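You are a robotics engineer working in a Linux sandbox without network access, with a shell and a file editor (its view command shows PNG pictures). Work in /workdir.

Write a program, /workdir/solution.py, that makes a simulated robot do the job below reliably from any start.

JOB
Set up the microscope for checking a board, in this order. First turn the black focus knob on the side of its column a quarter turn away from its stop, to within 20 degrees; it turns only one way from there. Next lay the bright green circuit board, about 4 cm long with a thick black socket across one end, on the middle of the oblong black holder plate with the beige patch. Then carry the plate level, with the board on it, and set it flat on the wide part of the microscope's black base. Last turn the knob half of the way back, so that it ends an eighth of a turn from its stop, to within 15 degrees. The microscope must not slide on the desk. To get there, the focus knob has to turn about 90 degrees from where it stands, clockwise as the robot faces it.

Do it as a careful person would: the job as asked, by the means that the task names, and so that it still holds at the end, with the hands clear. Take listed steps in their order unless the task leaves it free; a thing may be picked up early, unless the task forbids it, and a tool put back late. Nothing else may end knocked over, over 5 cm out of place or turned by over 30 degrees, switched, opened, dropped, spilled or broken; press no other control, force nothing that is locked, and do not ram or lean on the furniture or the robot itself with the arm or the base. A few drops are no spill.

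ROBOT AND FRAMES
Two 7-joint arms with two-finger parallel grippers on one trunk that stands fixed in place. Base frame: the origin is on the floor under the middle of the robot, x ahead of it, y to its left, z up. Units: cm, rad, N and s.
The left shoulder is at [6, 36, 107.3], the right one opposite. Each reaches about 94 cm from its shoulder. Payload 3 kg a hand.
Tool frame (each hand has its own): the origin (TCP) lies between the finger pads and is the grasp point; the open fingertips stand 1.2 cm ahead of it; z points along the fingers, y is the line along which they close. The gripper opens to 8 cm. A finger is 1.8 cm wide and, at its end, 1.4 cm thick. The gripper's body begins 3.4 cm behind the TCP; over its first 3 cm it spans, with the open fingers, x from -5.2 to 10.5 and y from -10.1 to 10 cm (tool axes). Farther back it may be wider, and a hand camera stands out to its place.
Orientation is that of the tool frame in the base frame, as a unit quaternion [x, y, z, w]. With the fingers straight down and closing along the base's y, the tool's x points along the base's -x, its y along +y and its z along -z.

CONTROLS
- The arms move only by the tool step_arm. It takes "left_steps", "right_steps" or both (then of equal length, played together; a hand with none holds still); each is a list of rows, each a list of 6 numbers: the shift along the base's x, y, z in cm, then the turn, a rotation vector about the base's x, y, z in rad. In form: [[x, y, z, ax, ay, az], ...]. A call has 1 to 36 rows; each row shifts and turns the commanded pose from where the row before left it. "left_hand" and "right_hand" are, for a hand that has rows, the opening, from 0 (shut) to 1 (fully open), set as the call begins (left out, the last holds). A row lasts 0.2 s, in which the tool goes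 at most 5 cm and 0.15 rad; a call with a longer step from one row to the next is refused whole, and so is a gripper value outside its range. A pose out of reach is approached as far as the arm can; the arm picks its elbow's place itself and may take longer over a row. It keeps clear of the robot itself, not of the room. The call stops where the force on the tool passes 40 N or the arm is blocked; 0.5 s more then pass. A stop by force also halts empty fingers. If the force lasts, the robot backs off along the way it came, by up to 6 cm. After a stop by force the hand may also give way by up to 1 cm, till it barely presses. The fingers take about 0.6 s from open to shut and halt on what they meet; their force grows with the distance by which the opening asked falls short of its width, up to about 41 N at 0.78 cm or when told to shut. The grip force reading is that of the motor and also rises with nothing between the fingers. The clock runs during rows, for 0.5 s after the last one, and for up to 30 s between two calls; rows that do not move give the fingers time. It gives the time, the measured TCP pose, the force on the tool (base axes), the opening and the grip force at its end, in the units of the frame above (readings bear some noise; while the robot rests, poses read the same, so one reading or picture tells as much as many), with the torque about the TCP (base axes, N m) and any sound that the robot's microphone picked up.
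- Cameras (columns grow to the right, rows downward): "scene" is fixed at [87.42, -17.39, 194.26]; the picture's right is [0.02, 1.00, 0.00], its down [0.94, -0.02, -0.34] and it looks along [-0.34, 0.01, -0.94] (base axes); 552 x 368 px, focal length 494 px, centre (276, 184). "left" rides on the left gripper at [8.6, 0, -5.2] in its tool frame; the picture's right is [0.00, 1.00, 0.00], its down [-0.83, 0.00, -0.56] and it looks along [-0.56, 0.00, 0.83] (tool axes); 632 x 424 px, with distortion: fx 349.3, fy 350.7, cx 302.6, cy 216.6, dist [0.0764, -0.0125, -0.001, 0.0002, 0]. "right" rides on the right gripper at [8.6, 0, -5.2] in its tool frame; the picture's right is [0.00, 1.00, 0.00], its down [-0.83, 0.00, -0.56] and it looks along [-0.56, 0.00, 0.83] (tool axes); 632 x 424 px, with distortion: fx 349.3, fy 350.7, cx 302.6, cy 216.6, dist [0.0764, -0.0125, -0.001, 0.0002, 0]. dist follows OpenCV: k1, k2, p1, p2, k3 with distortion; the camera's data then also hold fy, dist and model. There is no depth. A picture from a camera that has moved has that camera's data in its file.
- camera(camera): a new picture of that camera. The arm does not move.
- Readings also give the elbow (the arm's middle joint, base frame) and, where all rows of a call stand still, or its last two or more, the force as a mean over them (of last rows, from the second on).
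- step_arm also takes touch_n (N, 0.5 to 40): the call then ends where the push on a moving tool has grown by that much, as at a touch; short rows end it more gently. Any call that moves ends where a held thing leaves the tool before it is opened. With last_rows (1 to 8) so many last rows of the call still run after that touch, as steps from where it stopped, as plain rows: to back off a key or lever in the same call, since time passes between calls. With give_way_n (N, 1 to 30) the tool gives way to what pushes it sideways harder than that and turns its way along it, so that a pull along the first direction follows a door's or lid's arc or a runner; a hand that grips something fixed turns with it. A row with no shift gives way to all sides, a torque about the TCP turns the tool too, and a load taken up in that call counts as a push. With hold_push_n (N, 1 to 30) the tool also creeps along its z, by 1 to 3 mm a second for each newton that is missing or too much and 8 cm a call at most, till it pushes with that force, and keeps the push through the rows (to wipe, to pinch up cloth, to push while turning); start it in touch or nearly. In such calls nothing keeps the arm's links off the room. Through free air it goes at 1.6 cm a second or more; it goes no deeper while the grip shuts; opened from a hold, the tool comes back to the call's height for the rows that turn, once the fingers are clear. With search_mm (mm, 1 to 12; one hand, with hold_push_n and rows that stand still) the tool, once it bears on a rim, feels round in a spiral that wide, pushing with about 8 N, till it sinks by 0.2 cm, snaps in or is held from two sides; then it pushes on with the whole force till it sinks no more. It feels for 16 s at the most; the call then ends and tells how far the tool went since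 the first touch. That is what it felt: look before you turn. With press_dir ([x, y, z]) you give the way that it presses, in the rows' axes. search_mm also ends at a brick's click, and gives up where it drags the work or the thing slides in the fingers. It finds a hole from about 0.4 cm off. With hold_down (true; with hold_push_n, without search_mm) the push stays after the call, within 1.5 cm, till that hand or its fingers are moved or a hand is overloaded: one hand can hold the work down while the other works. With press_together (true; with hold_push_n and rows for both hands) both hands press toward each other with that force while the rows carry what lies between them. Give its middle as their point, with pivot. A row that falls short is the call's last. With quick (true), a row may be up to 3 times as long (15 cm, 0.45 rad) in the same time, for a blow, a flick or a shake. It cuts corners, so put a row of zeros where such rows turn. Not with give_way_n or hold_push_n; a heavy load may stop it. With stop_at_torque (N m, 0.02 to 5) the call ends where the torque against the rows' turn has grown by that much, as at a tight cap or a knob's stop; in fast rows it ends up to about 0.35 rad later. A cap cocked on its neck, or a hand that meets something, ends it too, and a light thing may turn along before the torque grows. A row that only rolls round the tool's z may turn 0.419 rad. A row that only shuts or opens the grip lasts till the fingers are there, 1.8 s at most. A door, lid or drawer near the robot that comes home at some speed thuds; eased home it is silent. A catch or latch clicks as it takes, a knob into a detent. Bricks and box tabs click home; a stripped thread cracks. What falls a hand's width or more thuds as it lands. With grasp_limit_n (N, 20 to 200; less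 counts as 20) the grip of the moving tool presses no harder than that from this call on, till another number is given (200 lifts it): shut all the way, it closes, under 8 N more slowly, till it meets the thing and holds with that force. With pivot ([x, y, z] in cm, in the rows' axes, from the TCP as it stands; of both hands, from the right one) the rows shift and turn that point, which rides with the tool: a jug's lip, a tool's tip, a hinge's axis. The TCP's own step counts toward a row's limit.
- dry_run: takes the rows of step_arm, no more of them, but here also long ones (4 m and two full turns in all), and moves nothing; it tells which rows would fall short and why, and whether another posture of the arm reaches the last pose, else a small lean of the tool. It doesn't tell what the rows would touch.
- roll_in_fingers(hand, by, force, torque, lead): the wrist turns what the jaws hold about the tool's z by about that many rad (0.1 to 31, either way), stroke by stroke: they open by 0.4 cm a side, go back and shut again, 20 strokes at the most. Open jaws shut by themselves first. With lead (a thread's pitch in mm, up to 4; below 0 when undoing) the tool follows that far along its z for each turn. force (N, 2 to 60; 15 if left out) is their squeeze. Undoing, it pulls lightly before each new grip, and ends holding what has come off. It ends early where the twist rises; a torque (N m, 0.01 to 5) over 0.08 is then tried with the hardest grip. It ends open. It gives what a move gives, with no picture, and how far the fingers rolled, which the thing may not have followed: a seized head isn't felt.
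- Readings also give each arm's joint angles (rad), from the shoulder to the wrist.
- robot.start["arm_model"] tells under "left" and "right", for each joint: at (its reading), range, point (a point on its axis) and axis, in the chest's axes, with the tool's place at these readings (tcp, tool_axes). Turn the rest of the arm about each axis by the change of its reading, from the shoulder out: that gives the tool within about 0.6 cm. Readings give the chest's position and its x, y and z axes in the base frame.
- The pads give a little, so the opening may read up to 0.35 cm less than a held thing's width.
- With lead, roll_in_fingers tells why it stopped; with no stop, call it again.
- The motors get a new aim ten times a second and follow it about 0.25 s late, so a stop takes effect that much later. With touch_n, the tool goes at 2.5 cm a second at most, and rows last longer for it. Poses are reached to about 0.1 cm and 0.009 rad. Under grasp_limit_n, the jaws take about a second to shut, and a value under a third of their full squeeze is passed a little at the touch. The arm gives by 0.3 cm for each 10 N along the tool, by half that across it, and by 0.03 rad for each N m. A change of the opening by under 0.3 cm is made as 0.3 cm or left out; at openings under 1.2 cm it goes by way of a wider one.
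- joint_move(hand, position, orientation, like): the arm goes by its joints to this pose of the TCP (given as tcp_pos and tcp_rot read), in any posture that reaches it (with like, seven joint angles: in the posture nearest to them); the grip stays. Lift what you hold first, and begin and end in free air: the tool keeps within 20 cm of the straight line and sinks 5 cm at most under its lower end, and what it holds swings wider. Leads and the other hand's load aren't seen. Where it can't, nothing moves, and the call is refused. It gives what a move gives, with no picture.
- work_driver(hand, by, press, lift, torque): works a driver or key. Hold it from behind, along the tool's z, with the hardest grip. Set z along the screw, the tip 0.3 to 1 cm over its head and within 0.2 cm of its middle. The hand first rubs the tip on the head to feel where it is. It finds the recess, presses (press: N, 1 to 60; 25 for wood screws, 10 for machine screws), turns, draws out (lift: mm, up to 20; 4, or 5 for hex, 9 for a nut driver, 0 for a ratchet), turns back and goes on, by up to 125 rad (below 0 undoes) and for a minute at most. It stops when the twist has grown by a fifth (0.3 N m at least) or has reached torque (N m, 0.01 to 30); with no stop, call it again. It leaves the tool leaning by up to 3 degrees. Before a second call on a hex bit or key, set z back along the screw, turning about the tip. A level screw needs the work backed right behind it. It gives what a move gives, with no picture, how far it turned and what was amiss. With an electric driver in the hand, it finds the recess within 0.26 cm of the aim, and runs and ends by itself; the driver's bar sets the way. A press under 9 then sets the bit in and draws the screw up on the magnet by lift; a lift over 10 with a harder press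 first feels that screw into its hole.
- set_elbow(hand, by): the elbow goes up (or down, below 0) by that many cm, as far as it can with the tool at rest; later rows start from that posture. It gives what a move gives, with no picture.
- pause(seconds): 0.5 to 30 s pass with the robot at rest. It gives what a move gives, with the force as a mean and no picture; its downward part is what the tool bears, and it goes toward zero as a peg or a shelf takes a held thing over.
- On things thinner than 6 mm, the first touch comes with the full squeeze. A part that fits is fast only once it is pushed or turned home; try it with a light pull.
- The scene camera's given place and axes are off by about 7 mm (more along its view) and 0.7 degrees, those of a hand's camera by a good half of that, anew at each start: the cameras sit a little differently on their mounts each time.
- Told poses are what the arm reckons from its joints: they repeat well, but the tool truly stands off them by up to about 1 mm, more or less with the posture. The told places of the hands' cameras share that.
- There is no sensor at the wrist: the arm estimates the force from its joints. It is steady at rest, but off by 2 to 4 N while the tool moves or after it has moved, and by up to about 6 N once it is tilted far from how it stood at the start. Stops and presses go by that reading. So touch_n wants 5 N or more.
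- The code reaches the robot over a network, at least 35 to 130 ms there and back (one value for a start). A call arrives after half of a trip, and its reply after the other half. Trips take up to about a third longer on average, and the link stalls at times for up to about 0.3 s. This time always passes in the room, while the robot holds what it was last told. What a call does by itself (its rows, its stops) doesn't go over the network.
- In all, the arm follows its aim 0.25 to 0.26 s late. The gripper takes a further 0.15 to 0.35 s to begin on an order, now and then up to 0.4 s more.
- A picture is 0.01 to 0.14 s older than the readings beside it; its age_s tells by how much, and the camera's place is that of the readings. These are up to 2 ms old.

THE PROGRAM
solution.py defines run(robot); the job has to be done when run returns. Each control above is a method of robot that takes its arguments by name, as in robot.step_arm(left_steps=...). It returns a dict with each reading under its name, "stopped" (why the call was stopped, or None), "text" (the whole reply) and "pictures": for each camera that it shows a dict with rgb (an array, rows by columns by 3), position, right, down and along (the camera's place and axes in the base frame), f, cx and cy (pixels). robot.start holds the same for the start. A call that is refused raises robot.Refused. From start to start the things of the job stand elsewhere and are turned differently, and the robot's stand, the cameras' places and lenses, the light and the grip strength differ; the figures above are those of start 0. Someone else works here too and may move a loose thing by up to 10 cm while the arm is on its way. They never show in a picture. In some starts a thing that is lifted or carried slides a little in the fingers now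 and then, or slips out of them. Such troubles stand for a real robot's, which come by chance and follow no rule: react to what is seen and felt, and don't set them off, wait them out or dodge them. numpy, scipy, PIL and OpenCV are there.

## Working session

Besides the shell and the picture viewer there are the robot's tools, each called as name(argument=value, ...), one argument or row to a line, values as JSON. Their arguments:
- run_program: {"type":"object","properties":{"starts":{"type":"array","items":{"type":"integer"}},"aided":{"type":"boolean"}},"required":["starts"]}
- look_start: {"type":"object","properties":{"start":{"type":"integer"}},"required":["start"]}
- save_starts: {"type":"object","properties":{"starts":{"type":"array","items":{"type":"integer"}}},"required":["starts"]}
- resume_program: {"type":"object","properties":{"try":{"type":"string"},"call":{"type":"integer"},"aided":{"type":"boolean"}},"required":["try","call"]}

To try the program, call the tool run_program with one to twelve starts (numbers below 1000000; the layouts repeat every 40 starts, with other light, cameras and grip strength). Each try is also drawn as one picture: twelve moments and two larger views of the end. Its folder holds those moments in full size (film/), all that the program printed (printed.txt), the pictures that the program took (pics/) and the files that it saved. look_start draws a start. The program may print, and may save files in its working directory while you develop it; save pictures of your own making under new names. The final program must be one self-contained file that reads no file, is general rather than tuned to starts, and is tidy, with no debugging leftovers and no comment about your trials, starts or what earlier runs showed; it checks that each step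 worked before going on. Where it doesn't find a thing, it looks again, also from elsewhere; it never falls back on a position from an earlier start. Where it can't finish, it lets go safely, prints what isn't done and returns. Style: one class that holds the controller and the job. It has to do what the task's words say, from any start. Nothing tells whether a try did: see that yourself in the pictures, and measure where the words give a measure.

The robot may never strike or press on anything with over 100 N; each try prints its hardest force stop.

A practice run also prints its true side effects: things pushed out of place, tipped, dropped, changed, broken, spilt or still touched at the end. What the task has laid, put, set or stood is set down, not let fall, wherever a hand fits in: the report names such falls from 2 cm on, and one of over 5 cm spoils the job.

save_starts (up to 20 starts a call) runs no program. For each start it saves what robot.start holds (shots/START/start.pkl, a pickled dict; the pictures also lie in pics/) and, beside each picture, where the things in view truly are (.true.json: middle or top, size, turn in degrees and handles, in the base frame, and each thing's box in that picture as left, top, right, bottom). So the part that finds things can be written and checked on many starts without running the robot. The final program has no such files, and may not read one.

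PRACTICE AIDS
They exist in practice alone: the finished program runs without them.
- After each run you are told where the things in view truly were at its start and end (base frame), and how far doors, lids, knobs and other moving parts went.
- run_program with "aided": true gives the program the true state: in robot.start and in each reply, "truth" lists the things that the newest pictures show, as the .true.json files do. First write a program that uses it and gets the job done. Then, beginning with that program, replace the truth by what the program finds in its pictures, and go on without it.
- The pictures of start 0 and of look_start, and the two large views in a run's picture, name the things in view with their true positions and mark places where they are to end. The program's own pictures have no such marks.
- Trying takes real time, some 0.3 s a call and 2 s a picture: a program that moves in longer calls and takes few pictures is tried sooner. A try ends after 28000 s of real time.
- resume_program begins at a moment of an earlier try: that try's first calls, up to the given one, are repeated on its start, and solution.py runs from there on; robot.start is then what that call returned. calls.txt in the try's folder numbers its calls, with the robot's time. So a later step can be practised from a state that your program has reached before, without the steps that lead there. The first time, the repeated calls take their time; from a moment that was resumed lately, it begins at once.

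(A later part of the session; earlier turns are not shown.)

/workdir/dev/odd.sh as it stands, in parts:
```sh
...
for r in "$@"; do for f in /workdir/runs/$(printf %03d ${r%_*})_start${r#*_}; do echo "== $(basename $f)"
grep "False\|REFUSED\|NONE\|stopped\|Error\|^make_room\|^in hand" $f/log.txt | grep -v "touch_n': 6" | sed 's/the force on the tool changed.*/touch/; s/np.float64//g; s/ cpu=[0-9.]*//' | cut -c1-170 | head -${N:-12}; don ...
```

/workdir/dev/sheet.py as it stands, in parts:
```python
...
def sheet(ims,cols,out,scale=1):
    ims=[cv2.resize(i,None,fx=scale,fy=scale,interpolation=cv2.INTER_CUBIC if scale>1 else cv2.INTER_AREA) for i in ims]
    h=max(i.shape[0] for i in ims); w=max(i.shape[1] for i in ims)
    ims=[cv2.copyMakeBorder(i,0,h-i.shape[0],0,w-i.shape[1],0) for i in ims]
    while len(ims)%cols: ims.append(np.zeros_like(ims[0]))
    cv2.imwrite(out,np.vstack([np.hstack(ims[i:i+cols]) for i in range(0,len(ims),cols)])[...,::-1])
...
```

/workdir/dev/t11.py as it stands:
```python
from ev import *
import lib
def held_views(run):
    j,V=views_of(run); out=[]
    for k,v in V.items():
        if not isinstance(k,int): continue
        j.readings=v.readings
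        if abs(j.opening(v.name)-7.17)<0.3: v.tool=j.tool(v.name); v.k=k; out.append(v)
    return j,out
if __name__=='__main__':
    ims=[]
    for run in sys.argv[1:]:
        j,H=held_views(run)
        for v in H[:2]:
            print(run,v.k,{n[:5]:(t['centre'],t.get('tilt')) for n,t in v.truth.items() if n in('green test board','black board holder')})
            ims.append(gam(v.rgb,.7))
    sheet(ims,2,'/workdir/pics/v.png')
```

```bash
cd /workdir/dev && for r in 21:76:100 20:84:104 25:48:60 29:105:160; do IFS=: read s a b <<<"$r"; echo "== $s"; grep "pic \|^locate\|^take\|^touch\|sag\|stopped" ../runs/013_start$s/log.txt | awk -v a=$a -v b=$b '{if(match($0,/\[[0-9]+\]/)) n=substr($0,RSTART+1,RLENGTH-2)+0; if(n>=a&&n<=b) print}' | sed "s/('focus k[^)]*), //; s/ cpu=[0-9.]*//" | cut -c1-140; done; python3 - <<'EOF'
from t11 import *
ims=[]
for run,idx in (('13_21',(0,1,2,3)),('13_20',(0,2,3,4))):
    j,H=held_views(run); print([v.k for v in H])
    ims+=[gam(H[i].rgb,.7)[250:,100:520] for i in idx]
sheet([cv2.resize(i,None,fx=1.5,fy=1.5) for i in ims],2,'/workdir/pics/v.png')
EOF
```

```text
== 21
  [78] pic right truth: [('green t', [57.2, 6.9, 77.2], 125.0, 1), ('black b', [57.5, 6.4, 76.5], 36.0, 0)]
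locate [78] t=128 holder plate True (57.27,6.13,75.85|35.9 t1.3)
  [80] stopped step_arm {'touch_n': 6} stopped in row 12 (right hand): the force on the tool changed by as much as was asked; the commanded 
touch_down [80] t=133 0.82 of 1.60 tcp [52.26  2.53 77.55]
take [82] t=136 holder plate True width 7.18
  [84] pic right truth: [('green t', [57.2, 7.0, 77.2], 126.0, 1), ('black b', [57.5, 6.4, 76.5], 36.0, 0)]
  [87] pic right truth: [('green t', [57.3, 7.1, 78.8], 125.0, 14), ('black b', [57.5, 6.6, 78.2], 36.0, 13)]
in hand sag None
  [90] pic right truth: [('green t', [61.5, -5.7, 78.6], 66.0, 12), ('black b', [60.3, -6.3, 78.1], -26.0, 12)]
in hand sag None
  [91] stopped step_arm {'touch_n': 10} stopped in row 7 (right hand): the force on the tool changed by as much as was asked; the commanded 
  [93] pic right truth: [('green t', [63.0, -8.9, 77.1], 55.0, 0), ('black b', [61.6, -8.9, 76.5], -38.0, 0)]
in hand sag None
  [98] pic right truth: [('green t', [63.0, -8.9, 77.1], 55.0, 0), ('black b', [61.6, -8.9, 76.5], -38.0, 0)]
locate [98] t=159 holder plate True (61.59,-9.05,75.91|-38.6 t1.1)
locate [98] t=159 circuit board True (63.26,-9.12,76.71|59.4 t0.0)
take_back [98] t=159 False holder plate 3
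== 20
take [84] t=138 holder plate True width 7.16
  [86] pic left truth: [('green t', [43.5, 56.7, 77.2], -49.0, 1), ('black b', [43.6, 56.4, 76.5], 43.0, 0)]
  [89] pic left truth: [('green t', [43.5, 56.7, 80.2], -49.0, 0), ('black b', [43.7, 56.5, 79.5], 42.0, 1)]
sag 0.0
  [92] pic left truth: [('green t', [41.4, 42.3, 79.8], -6.0, 5), ('black b', [41.6, 42.2, 79.1], 85.0, 6)]
in hand sag 4.4
  [95] pic left truth: [('green t', [50.9, 39.0, 80.1], 36.0, 1), ('black b', [51.1, 39.2, 79.4], 128.0, 2)]
in hand sag 4.4
  [98] pic left truth: [('green t', [54.3, 32.9, 80.1], 36.0, 1), ('black b', [54.6, 33.1, 79.4], 128.0, 2)]
in hand sag None
  [100] stopped step_arm {'touch_n': 6} stopped in row 9 (left hand): the force on the tool changed by as much as was asked; the commanded p
touch_down [100] t=163 0.69 of 1.60 tcp [50.82 37.95 79.2 ]
== 25
  [50] pic left truth: [('green t', [62.6, 42.2, 76.3], -103.0, 0), ('black b', [56.1, 16.7, 76.5], -95.0, 0)]
locate [50] t=89 circuit board True (62.69,42.25,75.85|-103.1 t0.0)
  [53] pic left truth: [('green t', [67.4, 50.8, 76.3], -108.0, 0), ('black b', [56.1, 16.7, 76.5], -95.0, 0)]
locate [53] t=92 circuit board False (62.69,42.25,75.85|-103.1 t0.0)
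take [54] t=93 circuit board False width 4.9
  [59] pic left truth: [('green t', [67.4, 50.8, 76.3], -108.0, 0), ('black b', [56.1, 16.7, 76.5], -95.0, 0)]
locate [59] t=99 circuit board True (67.32,50.71,75.91|-107.0 t0.0)
== 29
take [105] t=164 holder plate True width 7.17
  [107] pic right truth: [('green t', [64.1, 2.9, 77.2], -153.0, 1), ('black b', [64.2, 2.7, 76.5], 28.0, 0)]
  [110] pic right truth: [('green t', [64.3, 3.0, 80.5], -152.0, 1), ('black b', [64.4, 2.7, 79.8], 28.0, 0)]
sag 0.0
  [111] stopped step_arm {'touch_n': 10} stopped in row 7 (right hand): the held thing left the tool; the commanded pose is now the measured
  [113] pic right truth: [('green t', [68.2, -0.8, 77.1], -164.0, 0), ('black b', [68.0, -1.0, 76.5], 15.0, 0)]
in hand sag 2.8
  [118] pic right truth: [('green t', [68.2, -0.8, 77.1], -164.0, 0), ('black b', [68.0, -1.0, 76.5], 15.0, 0)]
locate [118] t=179 holder plate True (67.97,-0.95,75.80|15.5 t0.8)
locate [118] t=179 circuit board True (68.40,-0.60,76.63|-163.2 t0.0)
take_back [118] t=179 False holder plate 2
  [123] pic right truth: [('green t', [68.2, -0.8, 77.1], -164.0, 0), ('black b', [68.0, -1.0, 76.5], 15.0, 0)]
locate [123] t=185 holder plate True (67.98,-0.96,75.80|15.4 t0.6)
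locate [123] t=185 circuit board True (68.52,-0.59,76.65|-163.0 t0.0)
  [126] pic right truth: [('green t', [68.2, -0.8, 77.1], -164.0, 0), ('black b', [68.0, -1.0, 76.5], 15.0, 0)]
locate [126] t=188 holder plate True (67.96,-0.95,75.84|15.2 t0.3)
  [128] stopped step_arm {'touch_n': 6} stopped in row 12 (right hand): the force on the tool changed by as much as was asked; the commanded
touch_down [128] t=193 0.77 of 1.60 tcp [61.98 -2.59 77.49]
take [130] t=195 holder plate True width 7.17
  [132] pic right truth: [('green t', [68.2, -0.8, 77.2], -164.0, 0), ('black b', [68.0, -1.0, 76.5], 15.0, 0)]
  [135] pic right truth: [('green t', [68.1, -0.7, 80.3], -164.0, 1), ('black b', [67.9, -0.9, 79.6], 16.0, 1)]
sag 0.4
  [138] pic right truth: [('green t', [76.8, -9.6, 79.8], 166.0, 4), ('black b', [76.4, -9.7, 79.2], -14.0, 4)]
in hand sag 4.0
  [139] stopped step_arm {'touch_n': 10} stopped in row 6 (right hand): the held thing left the tool; the commanded pose is now the measured
  [141] pic right truth: [('green t', [79.7, -10.5, 78.0], 157.0, 7), ('black b', [79.4, -11.0, 77.4], -24.0, 7)]
in hand sag None
  [146] pic right truth: [('green t', [79.7, -10.5, 78.0], 157.0, 7), ('black b', [79.4, -11.0, 77.4], -24.0, 7)]
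locate [146] t=216 holder plate True (79.52,-11.07,76.65|-24.4 t8.1)
locate [146] t=216 circuit board True (80.13,-10.59,77.14|158.1 t0.0)
take_back [146] t=216 False holder plate 3
  [151] pic right truth: [('green t', [79.7, -10.5, 78.0], 157.0, 7), ('black b', [79.4, -11.0, 77.4], -24.0, 7)]
locate [151] t=223 holder plate True (79.42,-11.10,76.69|-24.2 t7.7)
locate [151] t=223 circuit board True (80.03,-10.61,77.22|157.8 t0.0)
  [154] pic right truth: [('green t', [79.7, -10.5, 78.0], 157.0, 7), ('black b', [79.4, -11.0, 77.4], -24.0, 7)]
locate [154] t=226 holder plate True (79.31,-11.05,76.74|-24.0 t7.4)
  [156] stopped step_arm {'touch_n': 6} stopped in row 13 (right hand): the force on the tool changed by as much as was asked; the commanded
touch_down [156] t=231 0.80 of 1.60 tcp [73.68 -8.31 77.96]
take [158] t=234 holder plate True width 7.17
  [160] pic right truth: [('green t', [79.7, -10.5, 78.0], 157.0, 7), ('black b', [79.4, -11.1, 77.4], -24.0, 7)]
[84, 87, 90, 143, 146, 149, 152, 155]
[86, 89, 92, 95, 98]
```

View /workdir/pics/v.png

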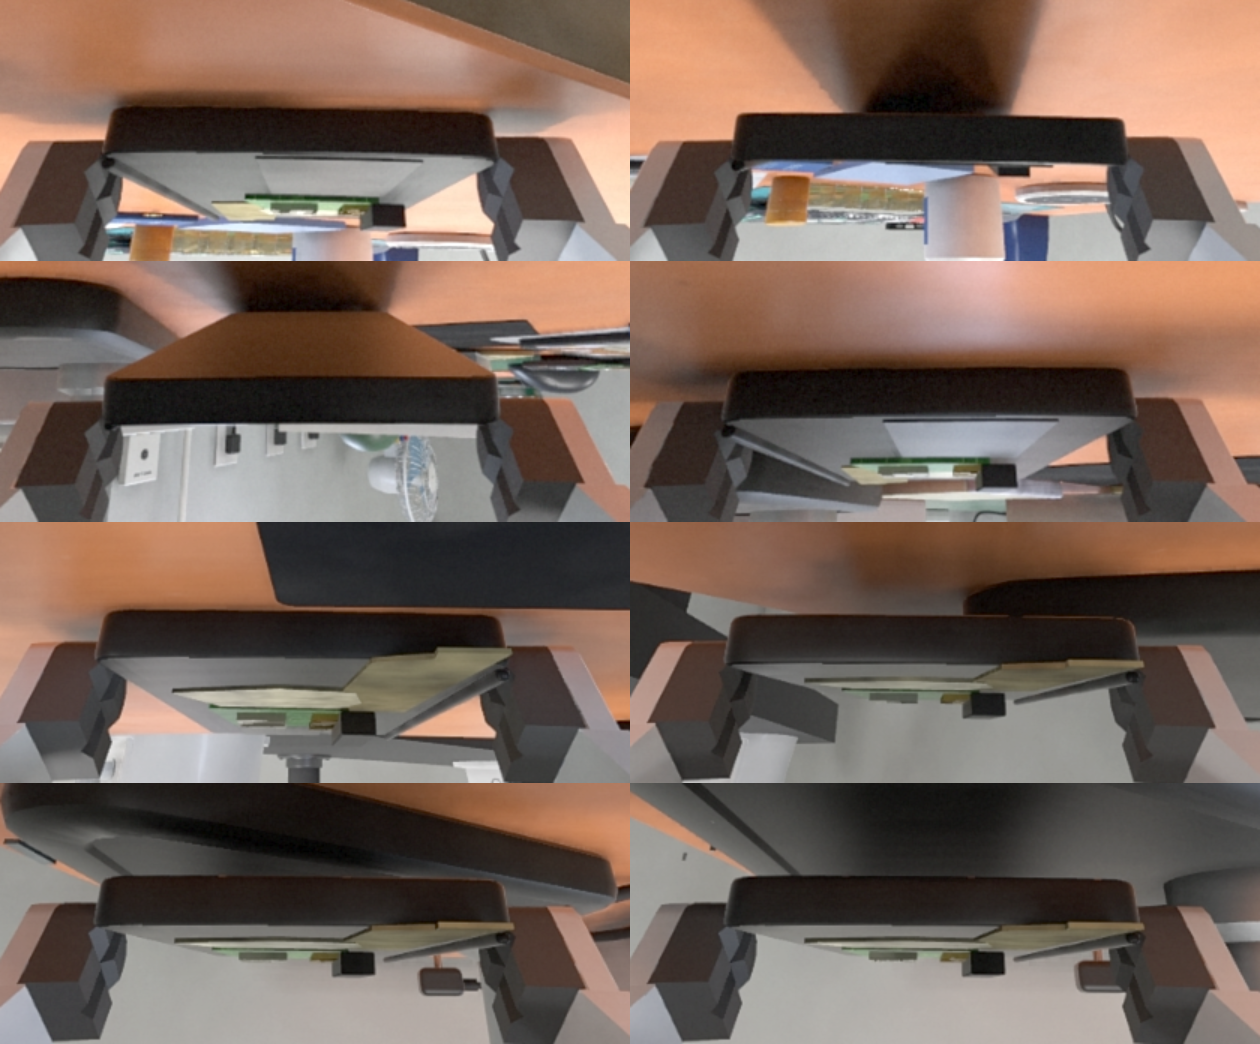

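```bash
cd /workdir/dev && wc -l p1_geometry.py p2_vision.py p3_job.py tail.py && cat build.sh && cat ed.py && cat p1_geometry.py
```

```text
  289 p1_geometry.py
  454 p2_vision.py
  798 p3_job.py
   60 tail.py
 1601 total
#!/bin/bash
# builds lib.py (for offline tests) and solution.py (with the debug tail unless "final" is given)
cd /workdir/dev
cat p1_geometry.py p2_vision.py p3_job.py > lib.py
if [ "$1" = final ]; then cp lib.py ../solution.py; else cat lib.py tail.py > ../solution.py; fi
P1,P2,P3='/workdir/dev/p1_geometry.py','/workdir/dev/p2_vision.py','/workdir/dev/p3_job.py'
def sub(path, old, new):
    s=open(path).read(); assert s.count(old)==1,(path,old,s.count(old)); open(path,'w').write(s.replace(old,new))
def method(path,name,new):
    """replace a whole method (4 spaces) or function"""
    import re
    s=open(path).read(); m=re.search(r'^( *)def '+name+r'\(.*?(?=^\n*\1(?:def |# ---|class )|^\n*(?:def |class |# ---|[A-Z_]+ =)|\Z)',s,re.S|re.M); assert m,name
    open(path,'w').write(s[:m.start()]+new.lstrip('\n')+s[m.end():])
"""Sets up the stereo microscope: knob a quarter turn, board on plate, plate on base, knob half back.

Things are found by colour patterns, measured by fitting the outlines of their shapes to the hand
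cameras' pictures, and reached on paths that are checked against a model of the arms and the desk.
Lengths are in cm, angles in rad unless a name says degrees; a pose is a 4 x 4 matrix.
"""
from itertools import product
from types import SimpleNamespace

import cv2
import numpy as np
from scipy import ndimage
from scipy.optimize import linprog
from scipy.spatial import ConvexHull
from scipy.spatial.transform import Rotation

HANDS = ("left", "right")
X, Y, Z = np.eye(3)
STILL = [0.0] * 6

USUAL_DESK_HEIGHT = 76.0        # a first guess; pictures and touch correct it
TIP = 1.2                       # from the TCP to the fingertips
PAD = 0.85                      # half of a finger's width
FULL_OPENING = 8.0
HOVER = 10.0                    # how far back along its fingers a hand looks before it grips
REACH = 80.5                    # from a shoulder to the point 20.7 behind the TCP
LEANING = 0.08                  # a thing tilted by more than this leans on something
EDGE_ON = 0.2                   # the sag at which the hand's camera loses a held plate's top
TALLEST = 36.0                  # what the desk is taken to carry until it has been surveyed

# The microscope's frame: on the desk under the column, x toward the eyepieces, the knob toward -y.
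BASE_TOP = 1.6
KNOB = np.array([0.0, -4.33, 20.0])
KNOB_WIDTH = 4.1
RISE_PER_DEGREE = 1 / 60        # the knob and the head climb the column as the knob turns
PLATE_SPOT = 10.0               # x of the plate's middle on the wide part of the base

# The plate's frame: under its middle, x toward the beige patch.
PLATE_SIZE = np.array([14.7, 7.28, 0.83])
PLATE_CORNERS = np.array(list(product([-1, 1], [-1, 1], [0]))) * PLATE_SIZE / 2
PLATE_MIDDLE = np.array([0.0, 0.2, PLATE_SIZE[2]])      # of the free top, beside the raised edge
PLATE_FIELD = np.array(list(product([-2.5, 2.5], [-2.2, 2.2], [0.83, 1.05])))     # round the board

# The board's frame: under its middle, x toward the socket.
BOARD_SIZE = np.array([4.2, 3.8])
SOCKET = np.array([1.72, 0.08, 0.0])
SOCKET_SIZE = np.array([0.85, 3.12, 0.7])


# ---------------------------------------------------------------- geometry

def unit(v):
    return v / np.linalg.norm(v, axis=-1, keepdims=True)


def pose(position=(0, 0, 0), turn=(0, 0, 0)):
    """The pose with this position and rotation vector."""
    result = np.eye(4)
    result[:3, :3] = Rotation.from_rotvec(turn).as_matrix()
    result[:3, 3] = position
    return result


def facing(position, z, y):
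    """The pose at a position with these z and y axes."""
    result = pose(position)
    result[:3, :3] = np.stack([np.cross(y, z), y, z], 1)
    return result


def shifted(frame, shift):
    return pose(shift) @ frame


def backed(tool, distance=HOVER):
    return shifted(tool, -distance * tool[:3, 2])


def level(frame, height):
    """The upright pose at a height that has a frame's place and heading."""
    return pose([*frame[:2, 3], height], heading(frame) * Z)


def inverse(frame):
    return np.linalg.inv(frame)


def carry(frame, points):
    """Points given in a frame (or in each of many), in the axes that the frame is given in."""
    return points @ np.swapaxes(frame[..., :3, :3], -1, -2) + frame[..., None, :3, 3]


def height_on(frame, top, points):
    """The heights at some points of the plane that lies at z = top in a frame."""
    return carry(frame, carry(inverse(frame), points) * [1, 1, 0] + top * Z)[..., 2]


def heading(frame):
    return np.arctan2(frame[1, 0], frame[0, 0])


def tilt(frame):
    return np.hypot(frame[2, 0], frame[2, 1])


def wrapped(angle):
    return (angle + np.pi) % (2 * np.pi) - np.pi


def difference(start, end):
    """Shift and rotation vector, in base axes, that lead from start to end (or many of them)."""
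    turn = end[..., :3, :3] @ np.swapaxes(start[..., :3, :3], -1, -2)
    vector = Rotation.from_matrix(turn.reshape(-1, 3, 3)).as_rotvec().reshape(turn.shape[:-1])
    return end[..., :3, 3] - start[..., :3, 3], vector


def gap(start, end):
    """Distance and angle between two poses."""
    return tuple(np.linalg.norm(part, axis=-1) for part in difference(start, end))


def between(keys, step, turn):
    """Fills in paths (n, k, 4, 4) with evenly spaced poses; also gives the keys' new indices."""
    poses, indices = [keys[:, 0]], [0]
    for k in range(keys.shape[1] - 1):
        start = keys[:, k]
        shift, vector = difference(start, keys[:, k + 1])
        count = int(max(np.linalg.norm(shift, axis=1).max() / step,
                        np.linalg.norm(vector, axis=1).max() / turn)) + 1
        for share in np.arange(1, count + 1) / count:
            filled = start.copy()
            filled[:, :3, :3] = Rotation.from_rotvec(vector * share).as_matrix() @ start[:, :3, :3]
            filled[:, :3, 3] += shift * share
            poses.append(filled)
        indices.append(len(poses) - 1)
    return np.stack(poses, 1), indices


def shortfall(value, wanted):
    """A cost that grows from 0 to 1 as a value sinks from what is wanted to nothing."""
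    return np.maximum(1 - value / wanted, 0) ** 2


def batches(items, size):
    return [items[first:first + size] for first in range(0, len(items), size)]


def lattice(*axes):
    """All points whose coordinates are taken from these lists."""
    return np.array(list(product(*axes)), float)


def to_box(points, middle, half):
    beyond = np.abs(points - middle) - half
    return np.linalg.norm(np.maximum(beyond, 0), axis=-1) + np.minimum(beyond.max(-1), 0)


def to_drum(points, x, y, radius, bottom, top):
    side = np.hypot(points[..., 0] - x, points[..., 1] - y) - radius
    end = np.maximum(bottom - points[..., 2], points[..., 2] - top)
    return np.hypot(np.maximum(side, 0), np.maximum(end, 0)) + np.minimum(np.maximum(side, end), 0)


def to_rod(points, start, end, radius):
    start, span = np.array(start), np.subtract(end, start)
    share = np.clip((points - start) @ span / (span @ span), 0, 1)
    return np.linalg.norm(points - start - share[..., None] * span, axis=-1) - radius


def outside_base(points):
    """How far points of the microscope's frame lie outside its base, seen from above."""
    x, y = points[..., 0], np.abs(points[..., 1])
    return np.max([x - 15.9, -2.9 - x, y - 14.2, 0.843 * y - 0.538 * x - 5.05], 0)


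def to_microscope(points, rise):
    """Distance of points of the microscope's frame from all of it above the base but the knob."""
    head = points - rise * Z
    return np.min([to_drum(points, 0, 0, 1.5, 0, 33.6),
                   to_drum(points, 0, 0, 2.3, 0, 3.2),
                   to_box(head, (0, 0, 20), (2.55, 2.55, 3)),
                   to_box(head, (4, 0.3, 19.3), (3, 1.5, 1.2)),
                   to_drum(head, 9.3, 0.73, 4.2, 12.2, 14.2),
                   to_drum(head, 9.3, 0.73, 3.8, 13, 27.1),
                   to_rod(head, (10.5, 3.3, 26.3), (15.7, 3.9, 31.9), 1.8),
                   to_rod(head, (10.5, -1.85, 26.3), (15.7, -2.45, 31.9), 1.8)], 0)


# ---------------------------------------------------------------- the arms

BALL = unit(lattice(*[[-1, 0, 1]] * 3)[np.arange(27) != 13])


def beads(start, end, count, radius):
    return np.c_[np.linspace(start, end, count), np.full(count, radius)]


# Spheres (x, y, z, radius) that cover the hand, its camera and the wrist, in the tool's frame.
HAND_SPHERES = np.vstack(
    [beads((x, -8.9, -4.7), (x, 8.9, -4.7), 9, 1.3) for x in (-1, 1)]
    + [beads((0, -8, -7), (0, 8, -7), 7, 2.4), beads((0, -7.5, -11.5), (0, 7.5, -11.5), 4, 2.8),
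       beads((-4.1, -1.1, -5.5), (-4.1, 1.1, -5.5), 2, 1.3),
       beads((-4.1, -1.1, -7.5), (-4.1, 1.1, -7.5), 2, 1.3),
       beads((9.3, -1, -6.3), (9.3, 1, -6.3), 2, 1.8), beads((3.5, 0, -9), (7, 0, -7.3), 3, 1.0),
       beads((0, 0, -13), (0, 0, -15.5), 2, 4.9), beads((0, 0, -19), (0, 0, -25), 3, 5.4)])


def finger_spheres(opening):
    finger = np.array([[0, 0.7, 0.3, 0.9], [0, 1.4, -1.2, 1.0], [0, 1.9, -2.8, 1.1]])
    finger[:, 1] += opening / 2
    return np.vstack([finger, finger * [1, -1, 1, 1]])


def finger_corners(opening):
    finger = np.vstack([lattice([-1, 1], [-0.1, 1.5], [1.35]), lattice([-1.25, 1.25], [-0.1, 2.9], [-3])])
    finger[:, 1] += opening / 2
    return [finger, finger * [1, -1, 1]]


def top_grip(spot, yaw, lean, width, play, lift, force, cost):
    """A grip from above on a thing lying flat, the hand leaning toward its camera.

    The fingers open by play on each side, and their tips stay lift above what they touched.
    """
    height = lift + TIP * np.cos(lean) + PAD * abs(np.sin(lean))
    tool = pose(spot, yaw * Z) @ facing(height * Z, [-np.sin(lean), 0, -np.cos(lean)], -Y)
    return SimpleNamespace(tool=tool, width=width, opening=min(width + 2 * play, FULL_OPENING),
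                           lift=lift, force=force, cost=cost)


def read_arm(start, hand):
    """The arm's joints in the base frame, from the robot's own model."""
    model = start["arm_model"][hand]
    chest = pose(start["chest position"])
    chest[:3, :3] = np.transpose(start["chest axes"])
    axes = unit(np.array(model["axis"]) @ chest[:3, :3].T)
    tool = pose(model["tcp"], Rotation.from_matrix(np.transpose(model["tool_axes"])).as_rotvec())
    low, high = np.transpose(model["range"])
    return SimpleNamespace(zero=np.array(model["at"]), low=low, high=high, axes=axes,
                           points=carry(chest, np.array(model["point"])), tool=chest @ tool,
                           skews=[np.cross(np.eye(3), axis) for axis in axes],
                           side=1 if hand == "left" else -1)


def forward(arm, joints):
    """Tool poses, and the joints' points and axes, for postures (n, 7)."""
    frame = np.tile(np.eye(4), (len(joints), 1, 1))
    points, axes = [], []
    for j, skew in enumerate(arm.skews):
        turn = frame[:, :3, :3]
        points.append(turn @ arm.points[j] + frame[:, :3, 3])
        axes.append(turn @ arm.axes[j])
        angle = (joints[:, j] - arm.zero[j])[:, None, None]
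        turn = turn @ (np.eye(3) + np.sin(angle) * skew + (1 - np.cos(angle)) * (skew @ skew))
        frame[:, :3, :3] = turn
        frame[:, :3, 3] = points[-1] - turn @ arm.points[j]
    return frame @ arm.tool, np.stack(points, 1), np.stack(axes, 1)


def solve(arm, goals, joints, rounds):
    """Moves postures toward tool poses by least joint motion, as the robot does; also the miss."""
    lever = 30.0
    for done in range(rounds + 1):
        tool, points, axes = forward(arm, joints)
        shift = goals[:, :3, 3] - tool[:, :3, 3]
        if done == rounds:
            twist = np.linalg.norm(goals[:, :3, :3] - tool[:, :3, :3], axis=(1, 2))
            return joints, np.linalg.norm(shift, axis=1) + 10 * twist
        error = np.c_[shift / lever, np.cross(tool[:, :3, :3], goals[:, :3, :3], axis=1).sum(2) / 2]
        jacobian = np.concatenate([np.cross(axes, tool[:, None, :3, 3] - points) / lever, axes], 2)
        damping = (1e-4 + 0.05 * (error ** 2).sum(1))[:, None, None] * np.eye(6)
        step = jacobian @ np.linalg.solve(jacobian.transpose(0, 2, 1) @ jacobian + damping,
                                          error[..., None])
        joints = np.clip(joints + np.clip(step[..., 0], -0.4, 0.4), arm.low, arm.high)


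LINK_RADII = np.array([5.2, 5.8, 3.6, 3.8, 5.2, 6, 6, 6.2, 6.2, 6.5])


def link_spheres(arm, points, axes):
    """Middles (n, 10, 3) of the spheres that cover forearm, elbow and upper arm."""
    wrist, elbow = points[:, 4], points[:, 3]
    along = axes[:, 4] * np.sign((axes[:, 4] * (wrist - elbow)).sum(1))[:, None]
    bulge = -arm.side * axes[:, 5]
    forearm = [wrist - back * along + out * bulge
               for back, out in ((0, 0), (0, 7), (8, 9), (13, 8), (18, 4), (22, 0), (29, 0))]
    return np.stack(forearm + [elbow + 5.5 * axes[:, 3], elbow - 5.5 * axes[:, 3],
                               0.7 * points[:, 2] + 0.3 * points[:, 1]], 1)
```

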